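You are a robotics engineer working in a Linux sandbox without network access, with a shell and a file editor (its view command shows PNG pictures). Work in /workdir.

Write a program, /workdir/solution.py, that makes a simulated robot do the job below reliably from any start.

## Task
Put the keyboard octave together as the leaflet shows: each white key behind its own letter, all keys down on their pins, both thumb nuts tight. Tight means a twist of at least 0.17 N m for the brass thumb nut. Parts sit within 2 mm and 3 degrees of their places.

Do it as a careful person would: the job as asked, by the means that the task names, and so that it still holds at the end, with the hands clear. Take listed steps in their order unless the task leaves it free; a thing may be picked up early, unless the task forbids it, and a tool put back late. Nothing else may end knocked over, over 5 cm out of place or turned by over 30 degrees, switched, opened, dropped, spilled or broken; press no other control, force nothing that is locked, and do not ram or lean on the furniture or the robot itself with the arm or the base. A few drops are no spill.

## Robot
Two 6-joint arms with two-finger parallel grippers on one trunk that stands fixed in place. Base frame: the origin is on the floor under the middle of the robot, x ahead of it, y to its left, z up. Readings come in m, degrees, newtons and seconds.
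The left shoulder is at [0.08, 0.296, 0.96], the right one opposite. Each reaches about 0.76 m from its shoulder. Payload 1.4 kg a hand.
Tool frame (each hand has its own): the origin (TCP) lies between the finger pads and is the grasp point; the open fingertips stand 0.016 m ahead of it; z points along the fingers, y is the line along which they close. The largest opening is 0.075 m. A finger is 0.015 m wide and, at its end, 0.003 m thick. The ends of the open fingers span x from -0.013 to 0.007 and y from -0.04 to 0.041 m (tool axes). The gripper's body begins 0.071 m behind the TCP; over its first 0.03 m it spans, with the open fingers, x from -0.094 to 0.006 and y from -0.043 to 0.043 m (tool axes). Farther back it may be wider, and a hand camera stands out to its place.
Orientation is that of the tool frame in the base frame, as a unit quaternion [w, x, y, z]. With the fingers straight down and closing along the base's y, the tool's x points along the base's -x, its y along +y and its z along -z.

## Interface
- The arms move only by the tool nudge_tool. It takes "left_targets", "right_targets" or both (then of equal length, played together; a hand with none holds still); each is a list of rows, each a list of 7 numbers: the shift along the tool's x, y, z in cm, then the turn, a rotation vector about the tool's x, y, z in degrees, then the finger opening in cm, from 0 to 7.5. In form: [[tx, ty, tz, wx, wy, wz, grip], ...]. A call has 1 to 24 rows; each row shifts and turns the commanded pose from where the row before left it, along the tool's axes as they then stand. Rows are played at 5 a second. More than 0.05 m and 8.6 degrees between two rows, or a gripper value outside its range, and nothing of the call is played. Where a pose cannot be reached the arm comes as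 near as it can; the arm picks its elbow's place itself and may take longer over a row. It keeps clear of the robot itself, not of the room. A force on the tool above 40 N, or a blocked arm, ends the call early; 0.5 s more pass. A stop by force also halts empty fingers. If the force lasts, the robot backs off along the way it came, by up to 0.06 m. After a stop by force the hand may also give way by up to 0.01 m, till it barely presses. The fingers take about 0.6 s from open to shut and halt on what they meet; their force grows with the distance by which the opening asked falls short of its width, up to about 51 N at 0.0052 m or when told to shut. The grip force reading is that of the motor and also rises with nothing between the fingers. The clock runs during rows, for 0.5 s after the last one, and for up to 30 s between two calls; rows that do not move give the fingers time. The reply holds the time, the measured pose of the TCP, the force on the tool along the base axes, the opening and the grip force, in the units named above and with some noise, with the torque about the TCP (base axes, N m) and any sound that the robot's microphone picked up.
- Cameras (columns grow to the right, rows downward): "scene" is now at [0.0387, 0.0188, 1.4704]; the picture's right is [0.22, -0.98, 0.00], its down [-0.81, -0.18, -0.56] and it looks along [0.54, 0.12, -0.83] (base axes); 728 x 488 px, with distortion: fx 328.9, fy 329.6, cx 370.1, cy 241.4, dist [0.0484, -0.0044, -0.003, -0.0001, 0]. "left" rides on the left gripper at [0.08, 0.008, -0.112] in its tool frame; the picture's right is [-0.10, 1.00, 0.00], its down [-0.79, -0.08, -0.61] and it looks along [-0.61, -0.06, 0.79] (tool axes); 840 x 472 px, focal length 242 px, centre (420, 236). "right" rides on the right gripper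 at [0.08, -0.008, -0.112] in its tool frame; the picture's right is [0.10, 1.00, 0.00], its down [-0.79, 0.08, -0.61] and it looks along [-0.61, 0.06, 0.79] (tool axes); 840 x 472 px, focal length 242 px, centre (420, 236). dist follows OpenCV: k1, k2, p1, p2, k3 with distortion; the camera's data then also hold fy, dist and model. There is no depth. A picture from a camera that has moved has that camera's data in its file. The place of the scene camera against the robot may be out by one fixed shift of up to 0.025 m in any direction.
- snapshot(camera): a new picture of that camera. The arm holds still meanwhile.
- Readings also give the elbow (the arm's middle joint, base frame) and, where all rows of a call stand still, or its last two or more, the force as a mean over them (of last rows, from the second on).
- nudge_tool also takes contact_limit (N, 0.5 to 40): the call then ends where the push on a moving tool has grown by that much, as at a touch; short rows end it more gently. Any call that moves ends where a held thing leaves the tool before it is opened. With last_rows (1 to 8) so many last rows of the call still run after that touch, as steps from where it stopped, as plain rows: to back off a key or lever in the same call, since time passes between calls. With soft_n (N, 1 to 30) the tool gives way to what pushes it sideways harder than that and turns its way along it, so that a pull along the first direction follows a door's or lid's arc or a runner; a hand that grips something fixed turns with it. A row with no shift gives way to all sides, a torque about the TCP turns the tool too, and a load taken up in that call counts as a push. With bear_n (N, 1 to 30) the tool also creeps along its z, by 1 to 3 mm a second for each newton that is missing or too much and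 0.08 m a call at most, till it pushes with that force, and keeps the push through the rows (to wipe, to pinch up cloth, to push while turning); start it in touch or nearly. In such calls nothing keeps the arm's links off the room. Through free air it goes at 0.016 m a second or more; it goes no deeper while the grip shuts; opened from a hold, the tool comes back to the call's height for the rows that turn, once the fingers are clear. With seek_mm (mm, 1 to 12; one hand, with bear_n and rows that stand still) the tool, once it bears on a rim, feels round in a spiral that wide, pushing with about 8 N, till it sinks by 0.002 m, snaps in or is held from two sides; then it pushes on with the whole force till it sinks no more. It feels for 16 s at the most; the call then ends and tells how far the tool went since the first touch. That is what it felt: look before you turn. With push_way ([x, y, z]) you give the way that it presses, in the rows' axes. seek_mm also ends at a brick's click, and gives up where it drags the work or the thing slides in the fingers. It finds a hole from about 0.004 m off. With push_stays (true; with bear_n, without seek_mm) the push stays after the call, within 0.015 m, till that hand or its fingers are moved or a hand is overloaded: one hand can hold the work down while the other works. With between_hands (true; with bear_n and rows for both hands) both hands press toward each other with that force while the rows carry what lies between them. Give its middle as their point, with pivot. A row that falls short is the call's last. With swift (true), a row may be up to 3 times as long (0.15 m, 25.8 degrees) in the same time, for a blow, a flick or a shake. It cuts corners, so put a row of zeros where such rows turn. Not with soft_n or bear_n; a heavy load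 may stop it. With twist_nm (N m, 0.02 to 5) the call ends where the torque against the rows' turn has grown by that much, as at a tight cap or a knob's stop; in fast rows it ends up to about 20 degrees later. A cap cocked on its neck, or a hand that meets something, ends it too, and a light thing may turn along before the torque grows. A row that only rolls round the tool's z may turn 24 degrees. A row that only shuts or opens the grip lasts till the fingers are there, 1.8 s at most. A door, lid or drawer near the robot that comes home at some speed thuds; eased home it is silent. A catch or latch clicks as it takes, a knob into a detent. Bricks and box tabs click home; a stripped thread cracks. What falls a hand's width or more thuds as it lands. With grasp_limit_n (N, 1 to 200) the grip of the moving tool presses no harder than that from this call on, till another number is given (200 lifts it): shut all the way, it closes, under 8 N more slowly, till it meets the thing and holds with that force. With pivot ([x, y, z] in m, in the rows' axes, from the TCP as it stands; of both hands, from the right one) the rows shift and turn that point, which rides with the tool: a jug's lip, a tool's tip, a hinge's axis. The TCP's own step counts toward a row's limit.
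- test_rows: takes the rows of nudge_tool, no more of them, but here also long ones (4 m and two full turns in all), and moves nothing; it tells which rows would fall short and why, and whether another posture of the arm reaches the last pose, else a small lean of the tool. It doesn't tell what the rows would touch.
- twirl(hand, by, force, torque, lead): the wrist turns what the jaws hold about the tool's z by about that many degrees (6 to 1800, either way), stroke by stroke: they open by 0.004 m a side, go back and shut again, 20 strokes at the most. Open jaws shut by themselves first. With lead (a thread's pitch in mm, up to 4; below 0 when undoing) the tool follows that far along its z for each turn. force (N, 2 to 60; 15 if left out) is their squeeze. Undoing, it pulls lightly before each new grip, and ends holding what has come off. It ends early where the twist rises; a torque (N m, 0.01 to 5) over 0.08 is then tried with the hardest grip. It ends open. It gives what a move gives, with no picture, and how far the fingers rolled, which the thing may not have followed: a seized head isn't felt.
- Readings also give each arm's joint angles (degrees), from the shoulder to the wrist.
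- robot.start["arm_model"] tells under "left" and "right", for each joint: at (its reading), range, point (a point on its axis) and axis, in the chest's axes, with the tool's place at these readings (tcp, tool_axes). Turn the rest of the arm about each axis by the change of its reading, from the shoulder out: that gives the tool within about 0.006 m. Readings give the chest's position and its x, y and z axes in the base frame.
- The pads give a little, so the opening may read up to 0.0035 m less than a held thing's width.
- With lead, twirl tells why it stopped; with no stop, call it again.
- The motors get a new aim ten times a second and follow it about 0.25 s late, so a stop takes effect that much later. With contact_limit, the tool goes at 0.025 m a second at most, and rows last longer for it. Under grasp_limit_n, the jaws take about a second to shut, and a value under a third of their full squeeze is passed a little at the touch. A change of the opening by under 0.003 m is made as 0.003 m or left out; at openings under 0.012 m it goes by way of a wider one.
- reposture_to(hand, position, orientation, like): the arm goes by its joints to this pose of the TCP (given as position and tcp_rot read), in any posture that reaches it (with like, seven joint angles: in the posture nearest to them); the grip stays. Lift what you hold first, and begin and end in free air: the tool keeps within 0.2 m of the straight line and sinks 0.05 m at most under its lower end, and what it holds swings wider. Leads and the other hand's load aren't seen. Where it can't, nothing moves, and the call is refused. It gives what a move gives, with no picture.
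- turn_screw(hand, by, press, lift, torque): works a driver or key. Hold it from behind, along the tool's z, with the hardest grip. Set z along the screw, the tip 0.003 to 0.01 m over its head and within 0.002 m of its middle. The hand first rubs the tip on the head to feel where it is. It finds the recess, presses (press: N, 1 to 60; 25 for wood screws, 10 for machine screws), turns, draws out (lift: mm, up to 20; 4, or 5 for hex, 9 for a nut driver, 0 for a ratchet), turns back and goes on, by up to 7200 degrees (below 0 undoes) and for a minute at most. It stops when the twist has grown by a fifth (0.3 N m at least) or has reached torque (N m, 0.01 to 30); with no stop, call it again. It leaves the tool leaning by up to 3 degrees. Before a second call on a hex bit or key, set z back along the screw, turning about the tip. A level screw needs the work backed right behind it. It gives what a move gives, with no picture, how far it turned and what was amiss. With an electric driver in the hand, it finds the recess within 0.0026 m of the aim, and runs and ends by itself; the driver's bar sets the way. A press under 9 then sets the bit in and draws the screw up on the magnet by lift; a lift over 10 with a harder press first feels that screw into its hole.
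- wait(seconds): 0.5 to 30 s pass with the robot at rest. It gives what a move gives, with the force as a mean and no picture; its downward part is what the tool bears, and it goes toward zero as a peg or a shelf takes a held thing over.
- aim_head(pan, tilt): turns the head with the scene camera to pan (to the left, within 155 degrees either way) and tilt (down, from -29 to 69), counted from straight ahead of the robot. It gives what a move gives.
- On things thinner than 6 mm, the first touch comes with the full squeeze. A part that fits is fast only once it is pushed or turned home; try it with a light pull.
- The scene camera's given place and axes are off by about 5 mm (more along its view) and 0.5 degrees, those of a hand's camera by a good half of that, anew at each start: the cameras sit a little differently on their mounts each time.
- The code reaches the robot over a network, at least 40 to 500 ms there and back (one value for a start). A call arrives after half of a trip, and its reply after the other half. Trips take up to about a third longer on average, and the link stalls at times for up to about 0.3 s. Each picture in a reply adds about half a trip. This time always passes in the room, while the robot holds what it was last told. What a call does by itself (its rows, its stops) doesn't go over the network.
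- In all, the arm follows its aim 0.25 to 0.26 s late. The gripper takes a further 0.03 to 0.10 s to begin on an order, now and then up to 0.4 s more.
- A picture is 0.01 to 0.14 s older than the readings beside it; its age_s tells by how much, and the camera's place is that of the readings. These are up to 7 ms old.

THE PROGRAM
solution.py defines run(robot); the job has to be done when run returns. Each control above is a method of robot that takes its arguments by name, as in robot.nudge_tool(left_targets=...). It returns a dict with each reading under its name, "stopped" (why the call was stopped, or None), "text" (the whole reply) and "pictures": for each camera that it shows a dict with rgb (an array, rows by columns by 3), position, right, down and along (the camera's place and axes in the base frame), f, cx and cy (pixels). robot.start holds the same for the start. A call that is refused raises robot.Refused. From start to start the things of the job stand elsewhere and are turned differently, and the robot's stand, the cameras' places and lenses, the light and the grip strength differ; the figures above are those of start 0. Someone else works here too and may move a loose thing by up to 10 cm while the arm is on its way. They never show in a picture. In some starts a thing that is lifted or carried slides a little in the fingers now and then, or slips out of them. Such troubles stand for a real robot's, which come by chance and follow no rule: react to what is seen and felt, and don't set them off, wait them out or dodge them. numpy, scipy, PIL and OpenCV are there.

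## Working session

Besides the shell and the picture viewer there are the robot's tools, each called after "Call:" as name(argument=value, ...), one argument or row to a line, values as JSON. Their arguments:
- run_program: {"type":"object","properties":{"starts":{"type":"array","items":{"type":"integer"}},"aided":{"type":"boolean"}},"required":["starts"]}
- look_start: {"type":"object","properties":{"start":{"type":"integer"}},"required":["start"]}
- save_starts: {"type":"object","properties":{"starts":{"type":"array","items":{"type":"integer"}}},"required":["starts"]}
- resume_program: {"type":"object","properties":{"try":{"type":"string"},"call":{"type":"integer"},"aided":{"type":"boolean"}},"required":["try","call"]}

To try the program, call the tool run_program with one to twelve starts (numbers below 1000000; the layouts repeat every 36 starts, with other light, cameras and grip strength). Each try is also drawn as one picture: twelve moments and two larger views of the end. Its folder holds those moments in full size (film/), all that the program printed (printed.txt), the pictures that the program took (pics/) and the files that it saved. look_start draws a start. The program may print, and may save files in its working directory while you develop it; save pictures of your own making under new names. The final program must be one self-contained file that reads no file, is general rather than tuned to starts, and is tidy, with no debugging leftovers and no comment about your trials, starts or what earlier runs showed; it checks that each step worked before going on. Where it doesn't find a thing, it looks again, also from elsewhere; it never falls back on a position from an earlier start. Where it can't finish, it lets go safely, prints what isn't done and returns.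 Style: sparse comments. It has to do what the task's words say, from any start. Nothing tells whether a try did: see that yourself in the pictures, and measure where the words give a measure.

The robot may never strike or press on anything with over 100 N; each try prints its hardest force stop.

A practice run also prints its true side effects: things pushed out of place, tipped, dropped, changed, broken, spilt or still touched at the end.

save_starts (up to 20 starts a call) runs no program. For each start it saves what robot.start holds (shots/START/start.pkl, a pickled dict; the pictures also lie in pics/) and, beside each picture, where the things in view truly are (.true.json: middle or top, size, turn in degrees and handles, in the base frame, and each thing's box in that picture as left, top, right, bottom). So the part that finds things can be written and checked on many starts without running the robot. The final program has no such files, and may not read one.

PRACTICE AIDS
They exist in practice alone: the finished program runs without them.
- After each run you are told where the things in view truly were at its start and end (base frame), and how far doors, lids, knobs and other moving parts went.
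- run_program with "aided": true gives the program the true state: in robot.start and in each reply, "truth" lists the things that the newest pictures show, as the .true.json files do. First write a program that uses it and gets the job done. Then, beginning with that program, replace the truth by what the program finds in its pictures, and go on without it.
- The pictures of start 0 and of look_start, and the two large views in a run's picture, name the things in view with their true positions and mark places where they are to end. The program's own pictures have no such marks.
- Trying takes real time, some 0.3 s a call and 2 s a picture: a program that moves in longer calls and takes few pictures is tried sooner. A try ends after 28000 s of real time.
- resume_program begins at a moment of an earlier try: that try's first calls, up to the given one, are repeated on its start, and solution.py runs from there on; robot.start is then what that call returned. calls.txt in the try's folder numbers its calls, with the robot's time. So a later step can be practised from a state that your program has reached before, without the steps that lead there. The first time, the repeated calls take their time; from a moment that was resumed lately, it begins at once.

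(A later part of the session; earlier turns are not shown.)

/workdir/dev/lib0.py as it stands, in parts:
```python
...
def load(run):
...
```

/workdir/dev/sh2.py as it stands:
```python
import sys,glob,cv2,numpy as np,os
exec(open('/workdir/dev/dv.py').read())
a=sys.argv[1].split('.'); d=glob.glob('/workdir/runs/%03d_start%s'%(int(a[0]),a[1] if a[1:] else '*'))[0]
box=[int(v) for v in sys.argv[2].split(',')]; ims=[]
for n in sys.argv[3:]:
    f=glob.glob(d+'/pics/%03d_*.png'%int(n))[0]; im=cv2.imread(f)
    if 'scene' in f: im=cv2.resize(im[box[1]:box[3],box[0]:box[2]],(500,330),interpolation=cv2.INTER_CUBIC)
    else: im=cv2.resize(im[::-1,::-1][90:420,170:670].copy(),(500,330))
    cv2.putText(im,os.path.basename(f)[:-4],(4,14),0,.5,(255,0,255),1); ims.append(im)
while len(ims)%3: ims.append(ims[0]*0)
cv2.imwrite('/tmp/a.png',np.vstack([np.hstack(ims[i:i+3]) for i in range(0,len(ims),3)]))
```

View /tmp/a.png

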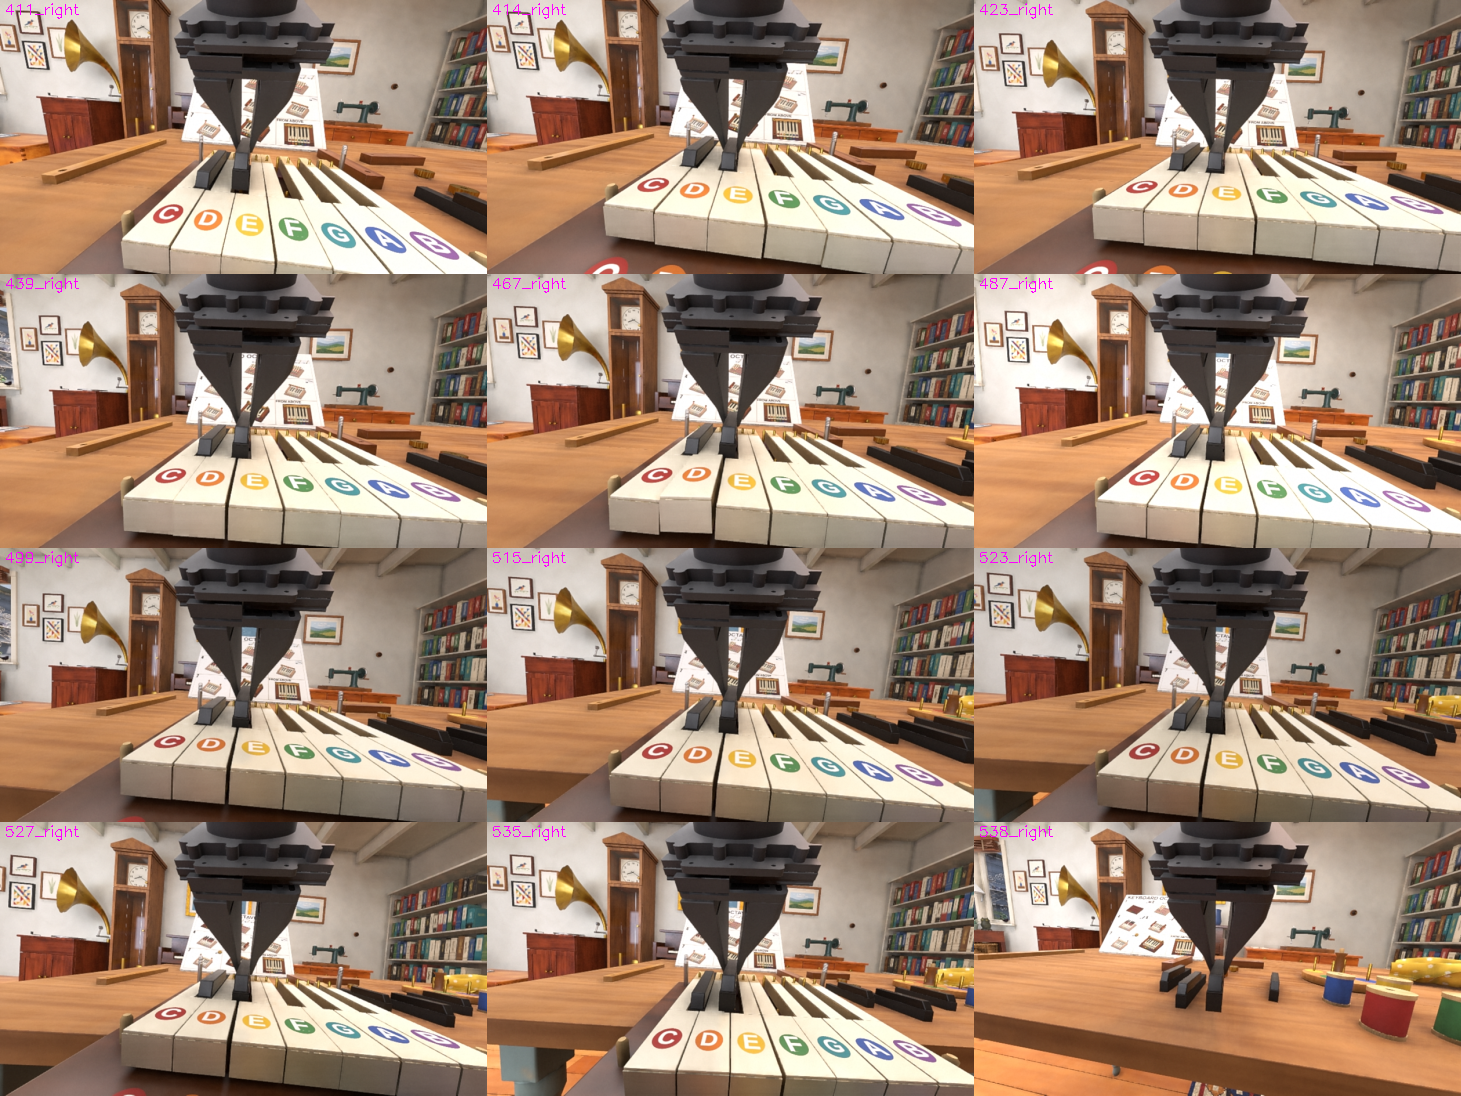

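View /workdir/runs/036_start47/film.png

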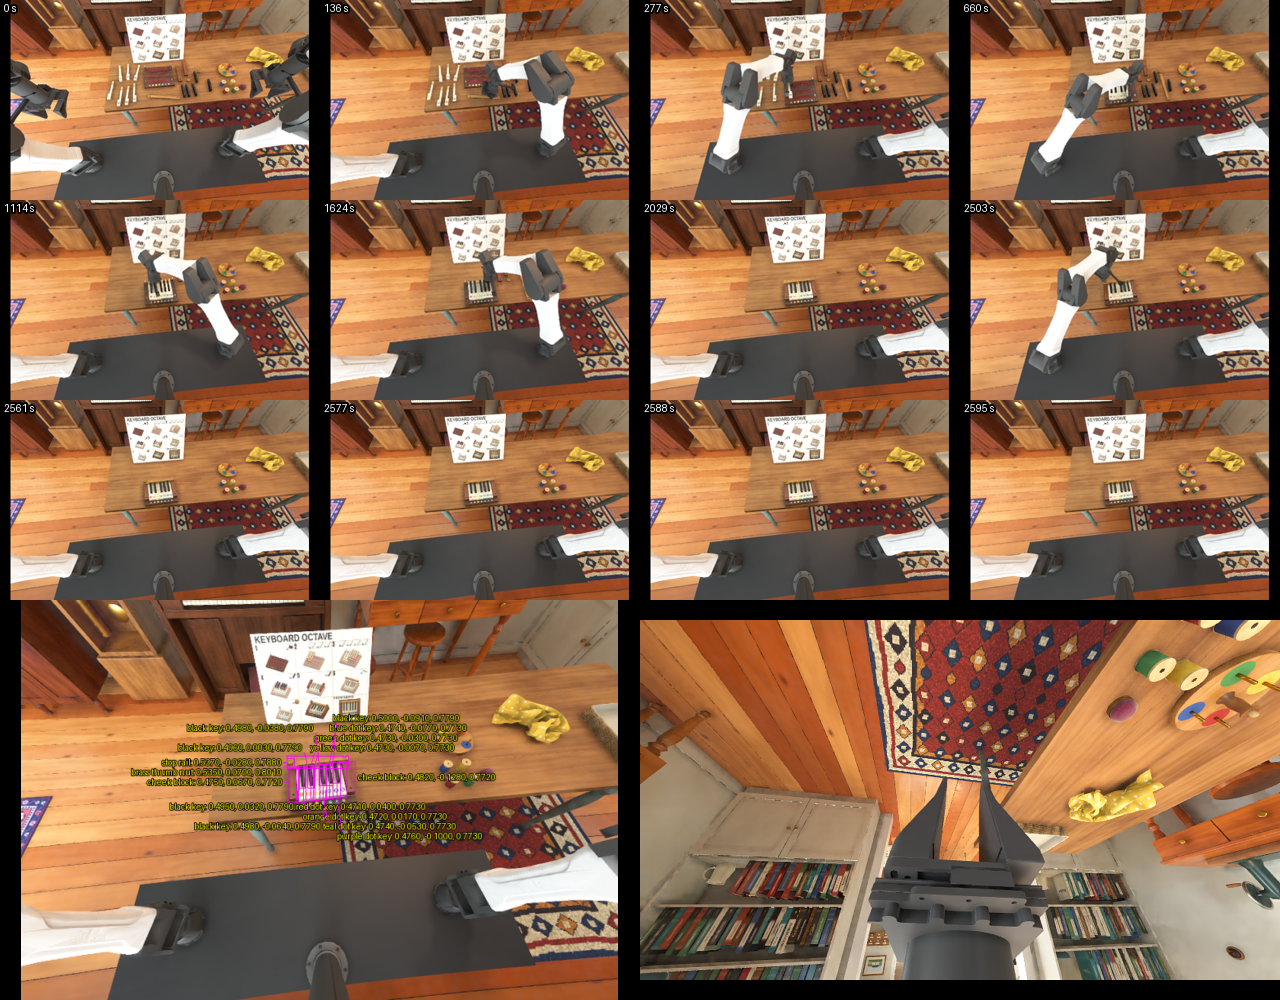

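```bash
cd /workdir && for s in 47 51; do echo == $s; ls runs/036_start$s/pics/*.png | sed 's/.*\///; s/.png//' | sort -n | tail -120 | tr '\n' ' '; echo; grep -n reposture runs/036_start$s/calls.txt | tr '\n' ';'; echo; done
```

```text
== 47
919_right 921_right 927_right 933_right 938_right 943_right 946_right 951_right 954_right 956_right 960_right 962_right 966_right 969_right 973_right 975_right 980_right 982_right 984_right 991_right 993_right 996_right 999_right 1003_right 1005_right 1010_right 1012_right 1014_right 1021_right 1023_right 1028_right 1032_right 1035_right 1039_right 1043_right 1045_right 1047_right 1049_right 1054_right 1057_right 1059_right 1063_right 1065_right 1069_right 1071_right 1074_right 1076_right 1078_right 1080_right 1085_right 1087_right 1089_right 1095_right 1097_right 1102_right 1105_right 1107_right 1110_right 1114_right 1118_right 1122_right 1126_right 1128_right 1133_right 1138_right 1140_right 1145_right 1148_right 1150_right 1155_right 1157_right 1161_right 1164_right 1172_left 1174_left 1189_scene 1192_left 1197_scene 1200_left 1205_scene 1207_scene 1209_scene 1212_right 1214_right 1218_right 1220_right 1225_right 1230_right 1232_right 1235_right 1243_left 1245_left 1253_left 1262_left 1288_left 1294_left 1318_left 1326_left 1333_left 1341_left 1348_left 1363_left 1372_left 1405_left 1416_left 1428_left 1440_scene 1442_scene 1444_scene 1446_scene 1448_scene 1450_scene 1452_scene 1454_scene 1455_scene 1457_scene 1459_scene 1460_scene 1461_scene 1462_scene 
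1:1 0.9 s reposture_to;2:2 2.0 s reposture_to;851:851 1447.9 s reposture_to;1206:1206 2160.3 s reposture_to;1236:1236 2218.5 s reposture_to;1321:1321 2427.2 s reposture_to;1358:1358 2514.7 s reposture_to;
== 51
452_right 454_right 459_right 464_right 468_right 473_right 475_right 477_right 484_right 486_right 492_right 501_right 506_right 511_right 514_right 519_right 521_right 523_right 529_right 531_right 541_right 545_right 548_right 553_right 555_right 557_right 564_right 566_right 574_right 577_right 581_right 583_right 588_right 590_right 592_right 599_right 602_right 612_left 614_left 619_left 622_left 627_left 632_left 635_left 637_left 640_left 642_left 647_left 652_right 654_right 660_right 662_right 667_right 671_right 674_right 677_right 679_right 681_right 683_right 688_right 693_left 696_left 700_left 702_left 707_left 711_left 713_left 718_left 722_left 724_left 726_left 731_left 736_left 740_right 742_right 746_right 748_right 753_right 761_right 763_right 766_right 774_left 776_left 801_left 824_left 852_left 871_scene 874_right 876_right 886_right 888_right 896_right 898_right 901_right 905_right 909_right 914_right 916_right 920_right 922_right 925_right 929_right 933_right 937_right 939_right 943_right 945_right 948_right 954_right 959_scene 962_right 967_scene 969_scene 971_scene 972_scene 973_scene 975_scene 977_scene 978_scene 979_scene 
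1:1 0.9 s reposture_to;2:2 1.8 s reposture_to;148:148 328.2 s reposture_to;785:785 1533.2 s reposture_to;
```

```bash
cd /workdir && python dev/sh2.py 36.47 260,180,440,300 1225 1235 1243 1245 1253 1262 1288 1294 1318 1326 1333 1341 1348 1363 1372 1405 1416 1428 && cp /tmp/a.png /tmp/b.png;  python dev/sh2.py 36.51 260,180,440,300 886 888 896 901 909 916 922 929 937 943 945 948 954 959 962
```

```text
(no output)
```

View /tmp/b.png

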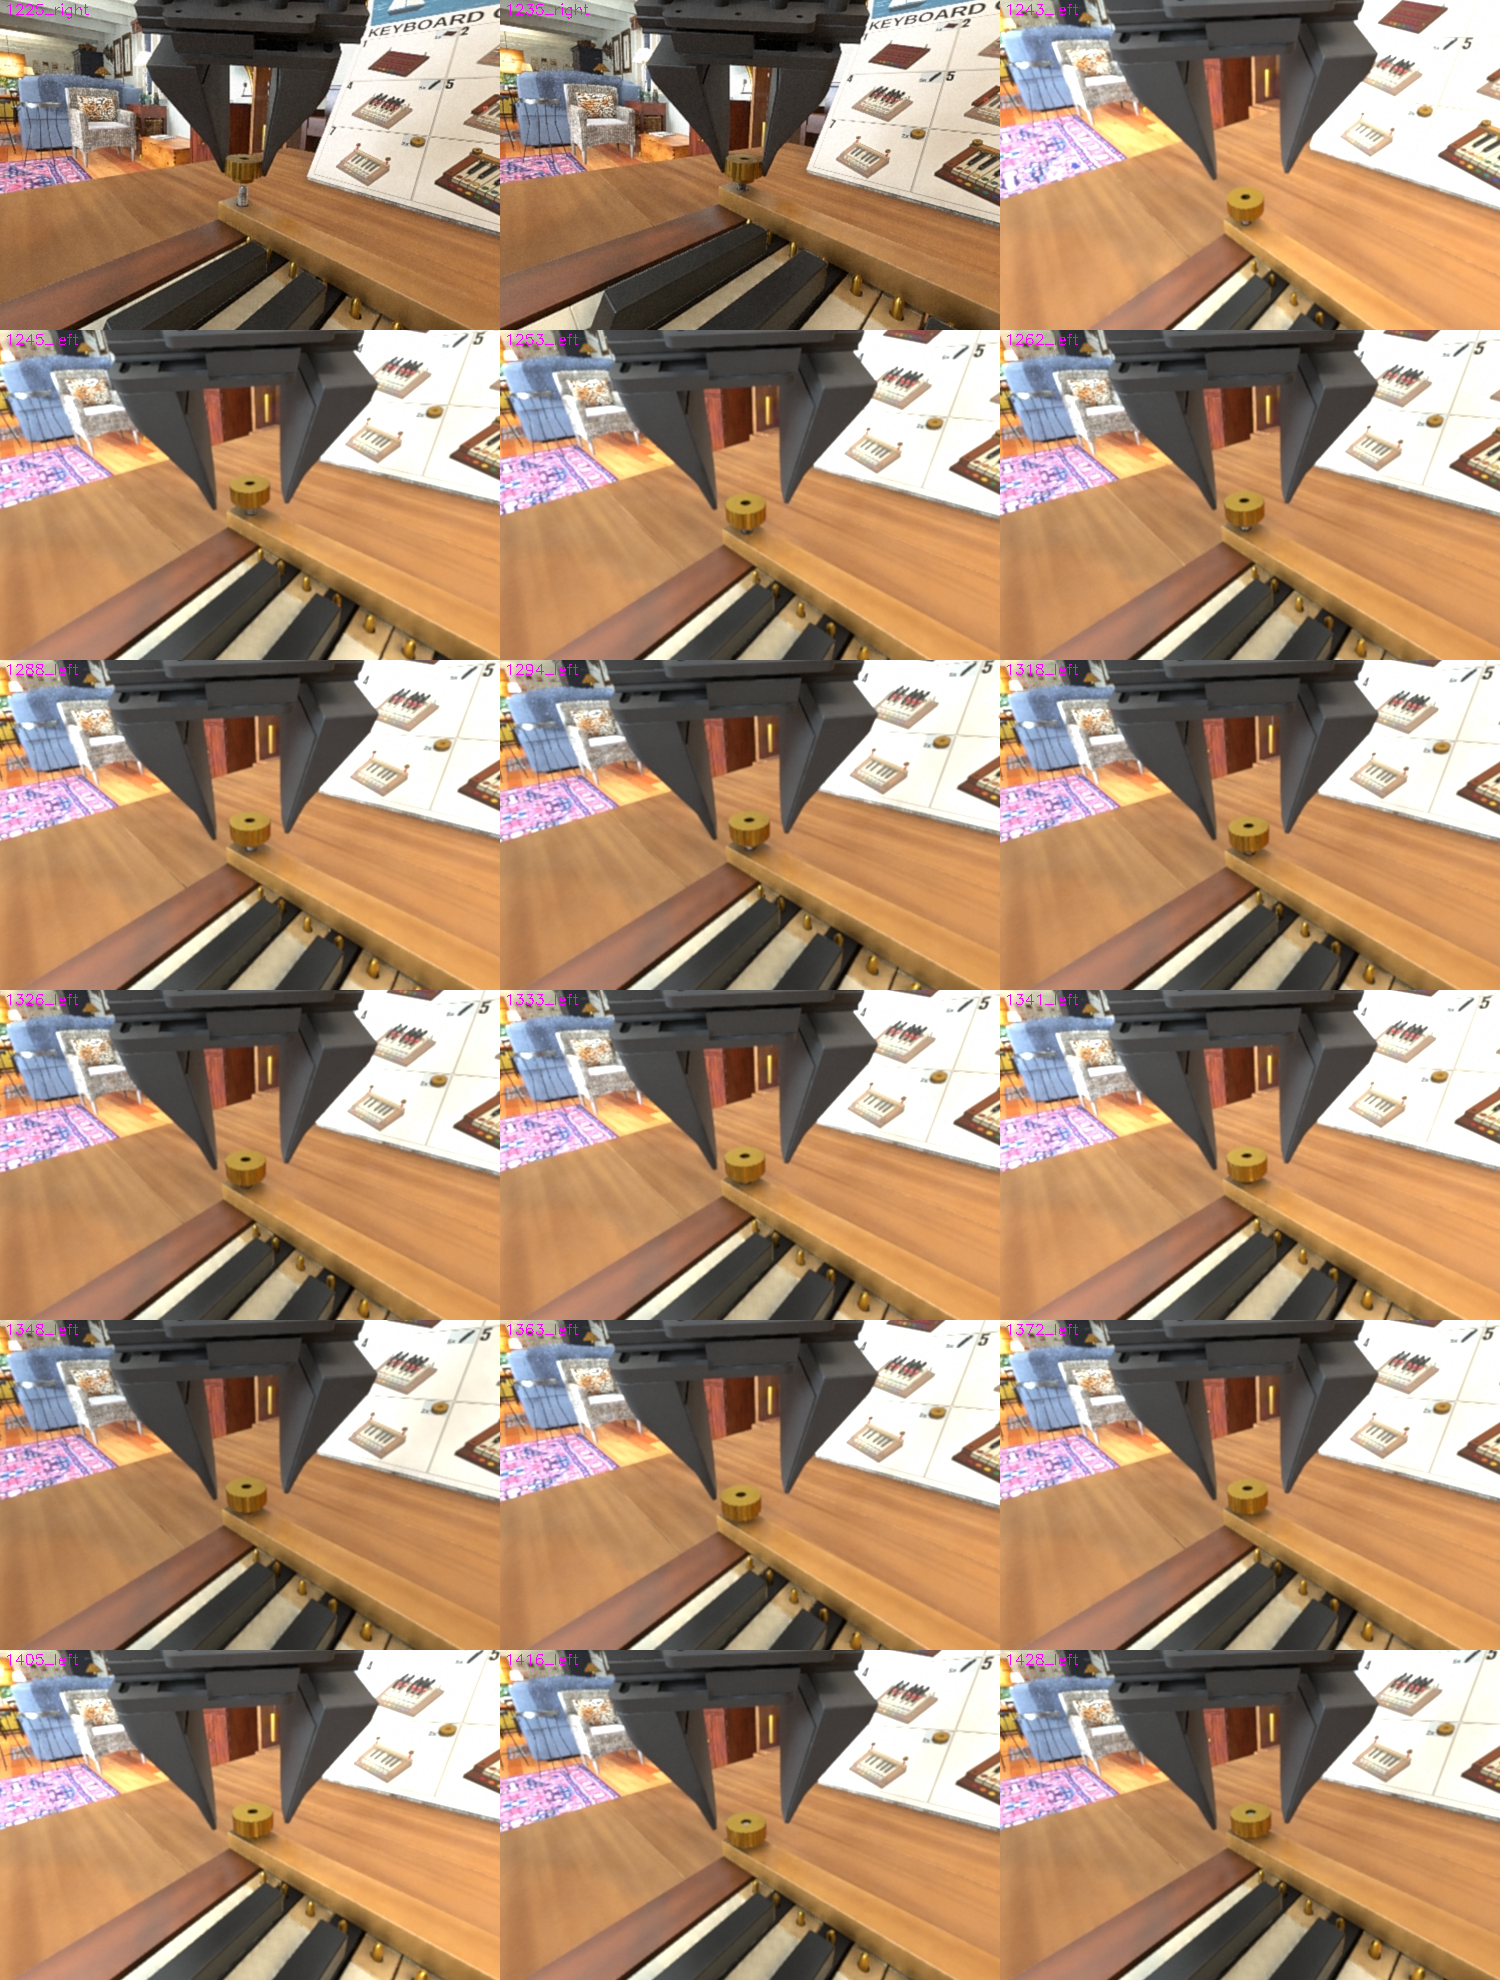

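View /tmp/a.png

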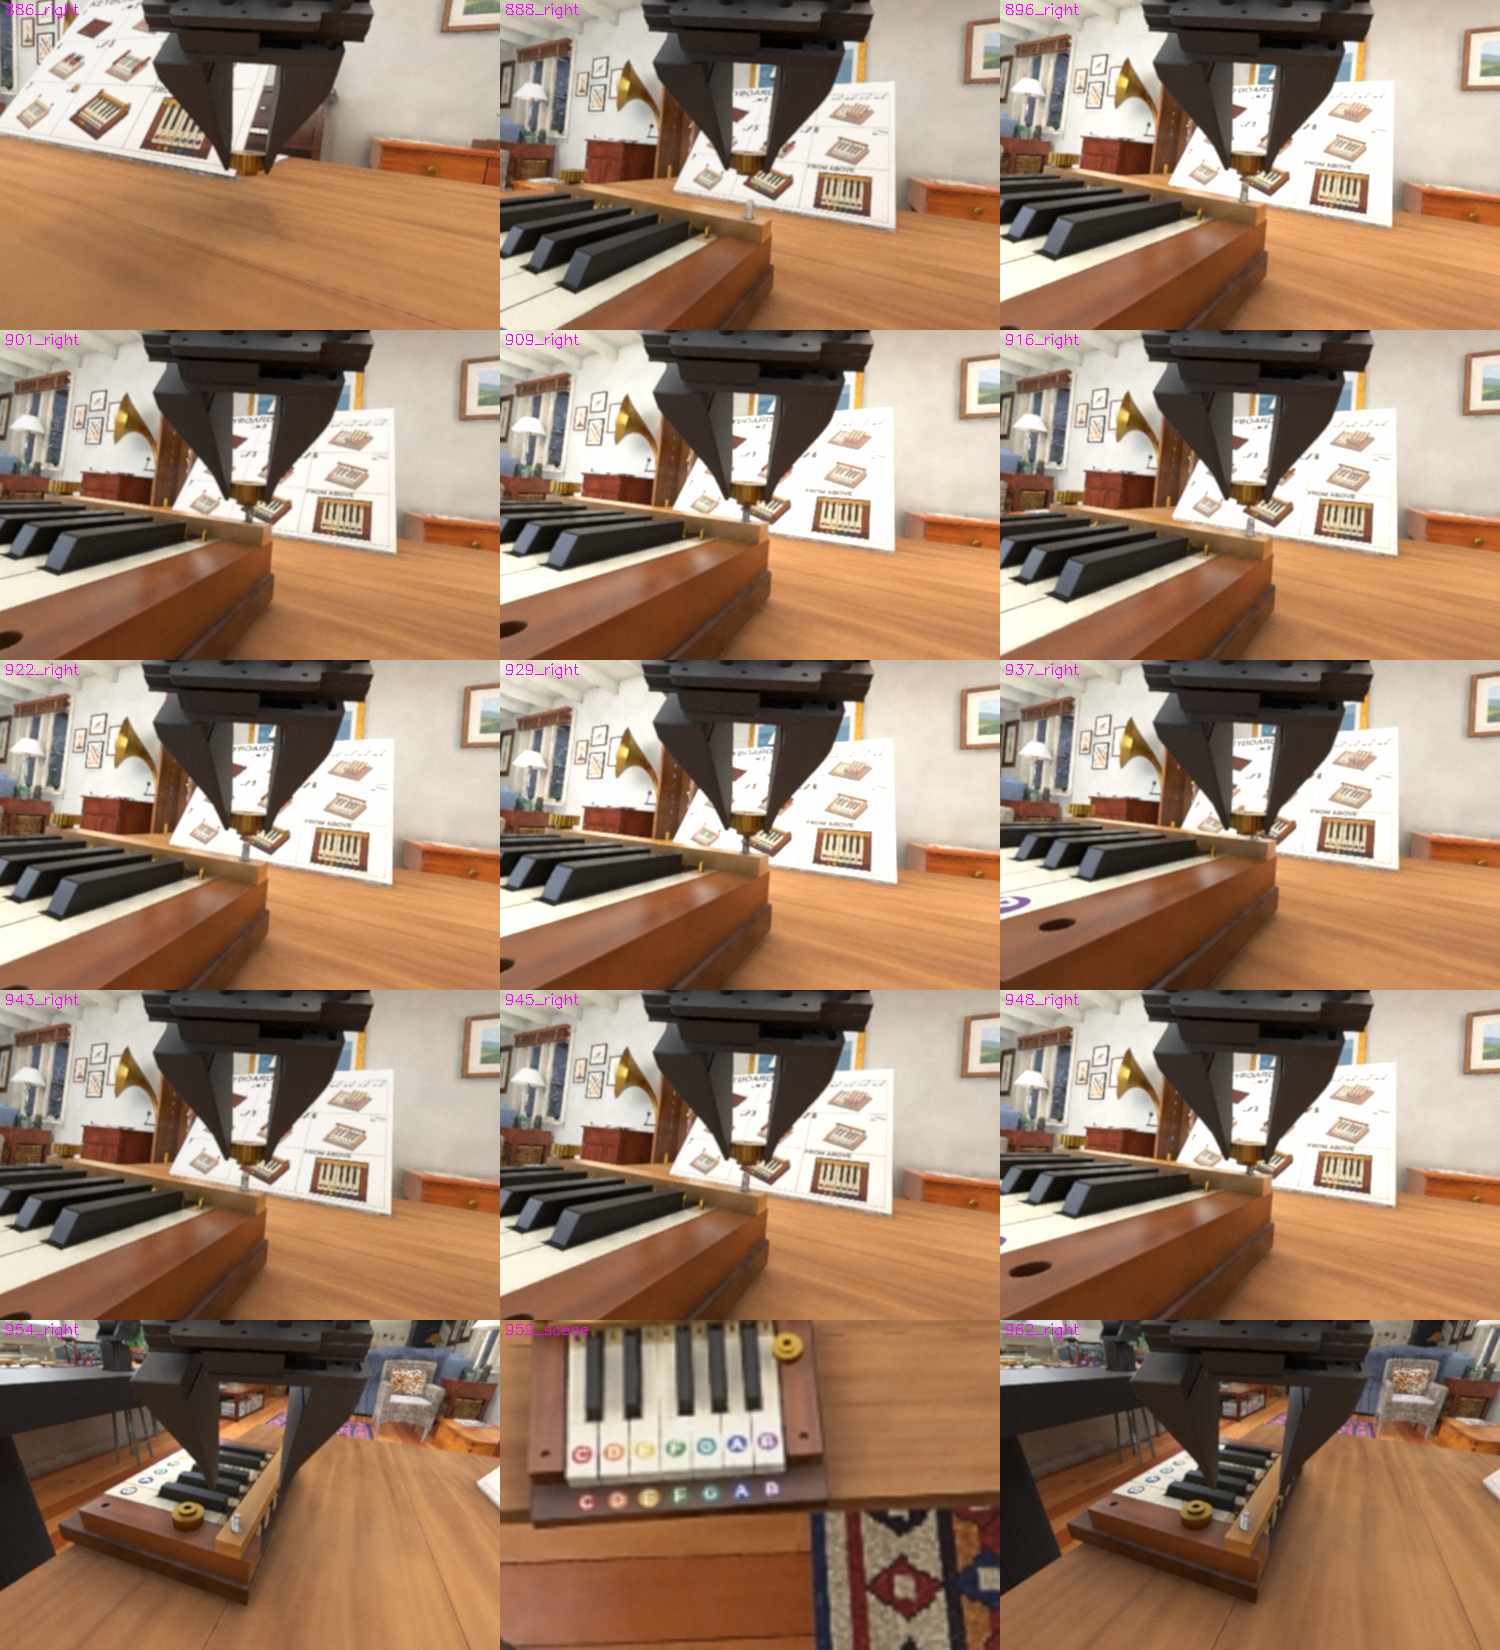

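```bash
cd /workdir && python dev/sh2.py 36.47 230,180,470,340 1122 1126 1128 1133 1138 1140 1145 1148 1150 1155 1157 1161 1164 1172 1174 1189 1192 1209 && cp /tmp/a.png /tmp/b.png; ls runs/036_start57/pics/*.png | sed 's/.*\///; s/.png//' | sort -n | tail -150 | tr '\n' ' '
```

```text
394_left 396_left 401_left 403_left 405_left 409_left 411_left 420_left 424_left 430_left 433_left 438_left 440_left 443_left 452_left 454_left 461_left 466_left 468_left 474_left 476_left 478_left 488_left 490_left 492_left 497_left 503_left 505_left 507_left 511_left 517_left 522_left 524_left 530_left 535_right 537_right 541_right 543_right 550_right 554_right 559_right 567_right 573_right 576_right 581_right 583_right 585_right 592_right 594_right 607_right 611_right 616_right 619_right 624_right 626_right 628_right 633_right 635_right 640_right 645_right 648_right 653_right 655_right 663_scene 666_left 668_left 672_left 674_left 677_left 681_left 685_left 689_left 691_left 694_left 697_left 699_left 701_left 706_left 711_right 723_scene 726_right 728_right 738_right 740_right 752_right 755_right 757_right 759_right 761_right 767_right 769_right 777_scene 779_right 787_scene 789_right 797_scene 799_right 807_scene 809_right 817_scene 819_right 827_scene 829_right 837_scene 840_left 848_scene 850_right 858_scene 860_right 868_scene 871_left 879_scene 882_left 890_scene 893_left 901_scene 904_right 912_scene 914_left 922_scene 925_right 933_scene 936_left 944_scene 947_right 957_scene 960_left 968_scene 971_right 979_scene 981_left 989_scene 992_right 1000_scene 1003_left 1011_scene 1014_right 1022_scene 1024_left 1032_scene 1035_right 1043_scene 1046_left 1054_scene 1057_left 1065_scene 1068_left 1077_scene 1080_left 1088_scene 
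```

View /tmp/b.png

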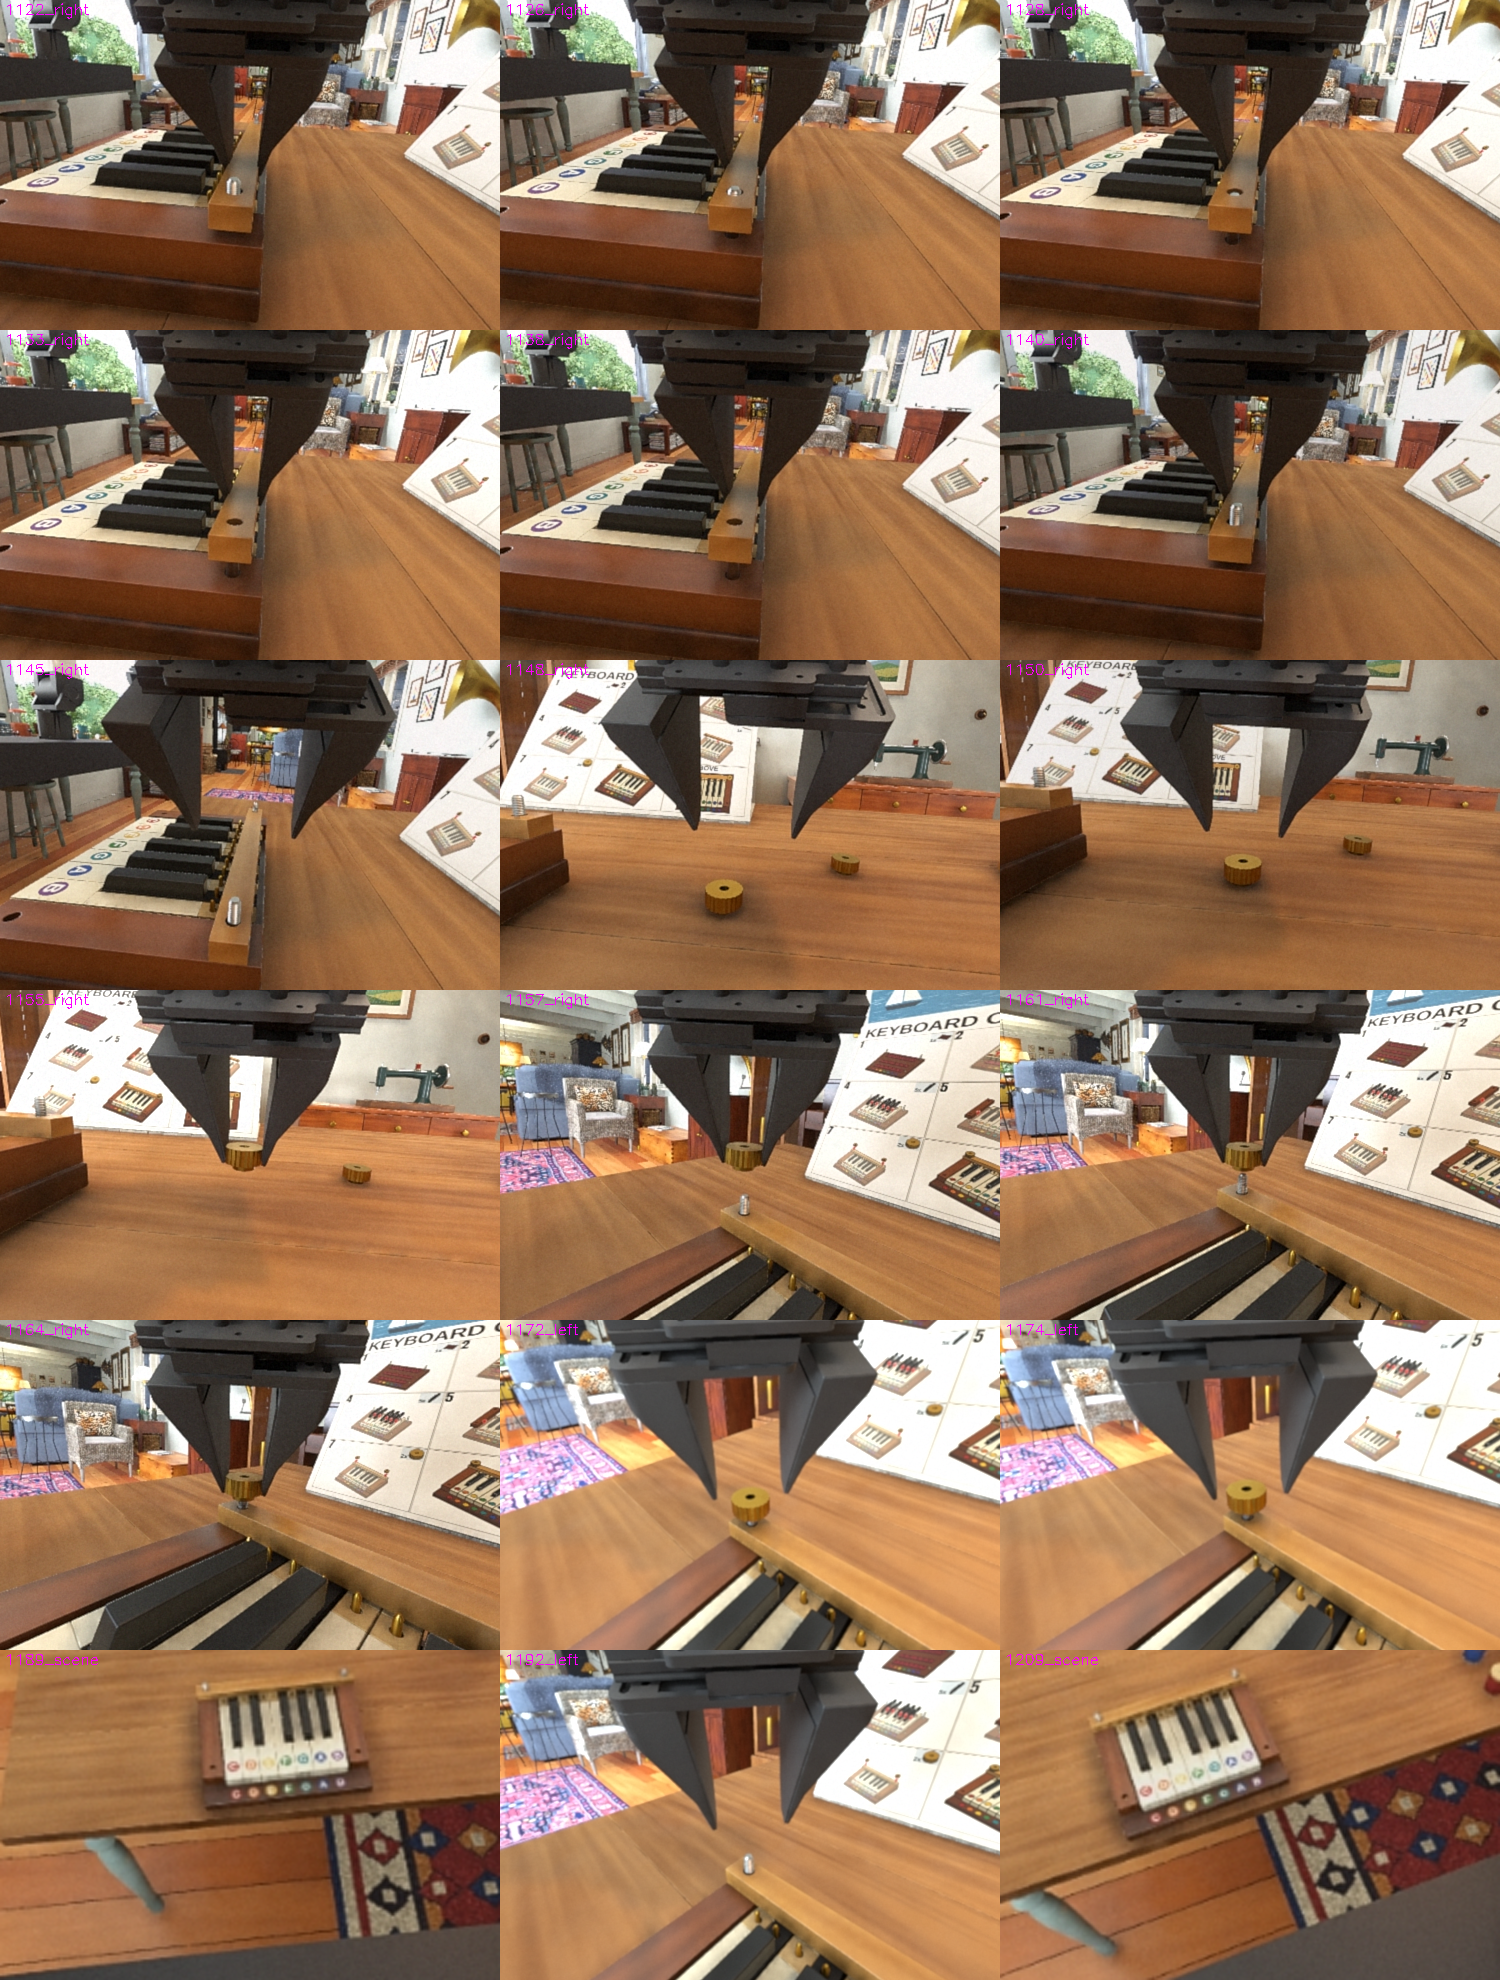

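View /workdir/runs/036_start57/film.png

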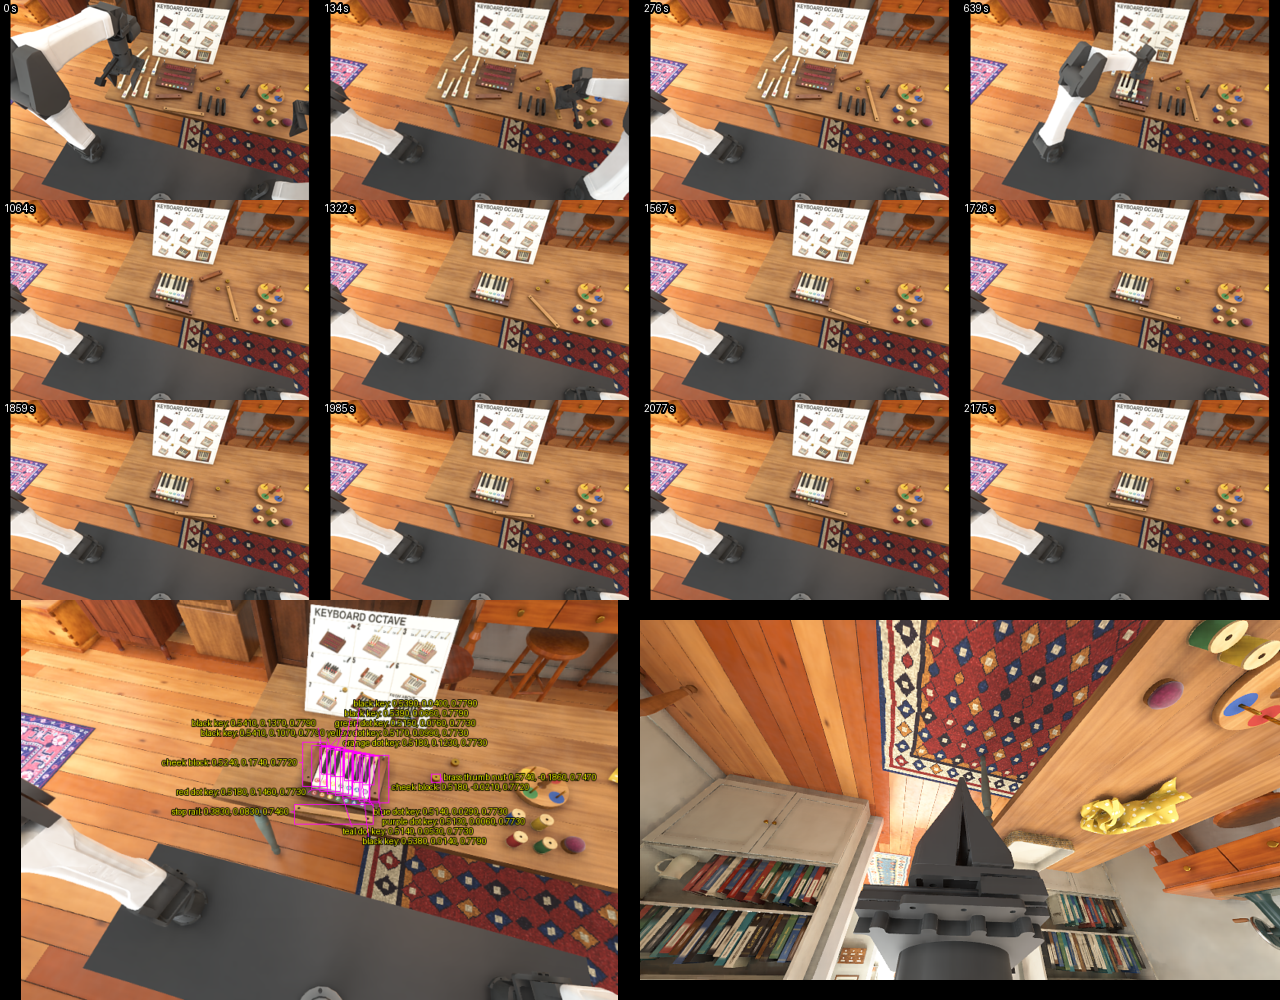

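```bash
cd /workdir && awk '$1>=1095 && $1<=1125' runs/036_start47/calls.txt | tr '\n' ';'; echo; grep snapshot runs/036_start47/calls.txt | awk '$1>1060 && $1<1140 {printf "%s:%s ", $1,$2}'; echo; python - <<'EOF'
import json,numpy as np,glob
for n in (1172,1174,1192,1200,1243,1245,1253,1262,1288,1294,1318,1326,1333,1341):
    p=json.load(open('runs/036_start47/pics/%d_left.json'%n)); print(n,p['position'],p['along'],p['right'])
EOF
python dev/sh2.py 36.47 260,130,520,300 1189 1197 1205 1440 1446 1462; cp /tmp/a.png /tmp/b.png; ls runs/036_start57/pics/*.png | sed 's/.*\///; s/.png//' | sort -n | head -70 | tr '\n' ' '
```

```text
1095 1904.6 s snapshot;1096 1910.2 s nudge_tool;1097 1910.7 s snapshot;1098 1913.7 s nudge_tool;1099 1915.2 s nudge_tool;1100 1916.5 s nudge_tool;1101 1916.9 s snapshot;1102 1919.4 s nudge_tool;1103 1921.5 s nudge_tool;1104 1922.0 s snapshot;1105 1923.8 s nudge_tool;1106 1925.5 s nudge_tool;1107 1928.0 s nudge_tool;1108 1932.7 s nudge_tool;1109 1937.4 s nudge_tool;1110 1940.8 s nudge_tool;1111 1944.1 s nudge_tool;1112 1944.5 s snapshot;1113 1947.3 s nudge_tool;1114 1947.6 s snapshot;1115 1949.9 s nudge_tool;1116 1951.4 s nudge_tool;1117 1953.2 s nudge_tool;1118 1954.9 s nudge_tool;1119 1958.8 s nudge_tool;1120 1962.5 s nudge_tool;1121 1964.2 s nudge_tool;1122 1969.5 s nudge_tool;1123 1970.9 s nudge_tool;1124 1972.6 s nudge_tool;1125 1974.1 s nudge_tool;
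1063:1844.5 1067:1858.2 1069:1861.2 1074:1868.1 1079:1874.9 1081:1878.7 1086:1886.8 1089:1894.7 1091:1897.4 1095:1904.6 1097:1910.7 1101:1916.9 1104:1922.0 1112:1944.5 1114:1947.6 1129:1985.4 1132:1994.3 1137:2007.4 
1172 [0.4589, -0.0267, 0.9033] [0.5615, 0.6711, -0.4842] [-0.7578, 0.6521, 0.0249]
1174 [0.4583, -0.0247, 0.8924] [0.5828, 0.6659, -0.4657] [-0.7546, 0.6563, -0.0057]
1192 [0.4596, -0.0247, 0.9114] [0.5763, 0.6701, -0.4678] [-0.7587, 0.6515, -0.0016]
1200 [0.4574, -0.0236, 0.9108] [0.5794, 0.6697, -0.4645] [-0.7569, 0.6535, -0.0019]
1243 [0.4572, -0.0273, 0.9136] [0.5854, 0.665, -0.4637] [-0.7545, 0.6562, -0.0113]
1245 [0.4557, -0.0238, 0.8832] [0.581, 0.6675, -0.4659] [-0.7526, 0.6585, 0.005]
1253 [0.4606, -0.0231, 0.8914] [0.5827, 0.6692, -0.4611] [-0.7554, 0.6553, -0.0036]
1262 [0.4586, -0.0241, 0.8907] [0.5792, 0.6698, -0.4646] [-0.7558, 0.6547, 0.0016]
1288 [0.4575, -0.0224, 0.884] [0.5739, 0.6761, -0.4621] [-0.7612, 0.6485, 0.0035]
1294 [0.4579, -0.0226, 0.8842] [0.5707, 0.6763, -0.4656] [-0.76, 0.6498, 0.0124]
1318 [0.4584, -0.0226, 0.8869] [0.5726, 0.6756, -0.4646] [-0.7621, 0.6474, 0.0022]
1326 [0.4592, -0.023, 0.8885] [0.5765, 0.674, -0.4619] [-0.7612, 0.6485, -0.0038]
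1333 [0.4593, -0.0237, 0.8863] [0.5759, 0.6737, -0.4631] [-0.7597, 0.6503, 0.0014]
1341 [0.4581, -0.0234, 0.8856] [0.5757, 0.6745, -0.462] [-0.7596, 0.6504, 0.0028]
000_left 000_right 000_scene 006_scene 009_left 011_left 014_left 016_left 019_left 021_left 025_scene 029_right 032_right 034_right 037_right 039_right 042_right 046_scene 050_right 052_right 057_right 060_right 074_left 077_left 082_left 085_left 091_left 100_scene 104_left 106_left 110_left 113_left 122_left 131_scene 135_left 137_left 143_left 145_left 153_left 155_left 187_scene 190_left 192_left 196_left 198_left 202_left 208_left 210_left 213_left 216_left 221_left 224_left 226_left 231_left 233_left 242_left 244_left 248_left 250_left 255_left 259_left 262_left 267_left 269_left 271_left 279_left 281_left 286_left 288_left 292_left 
```

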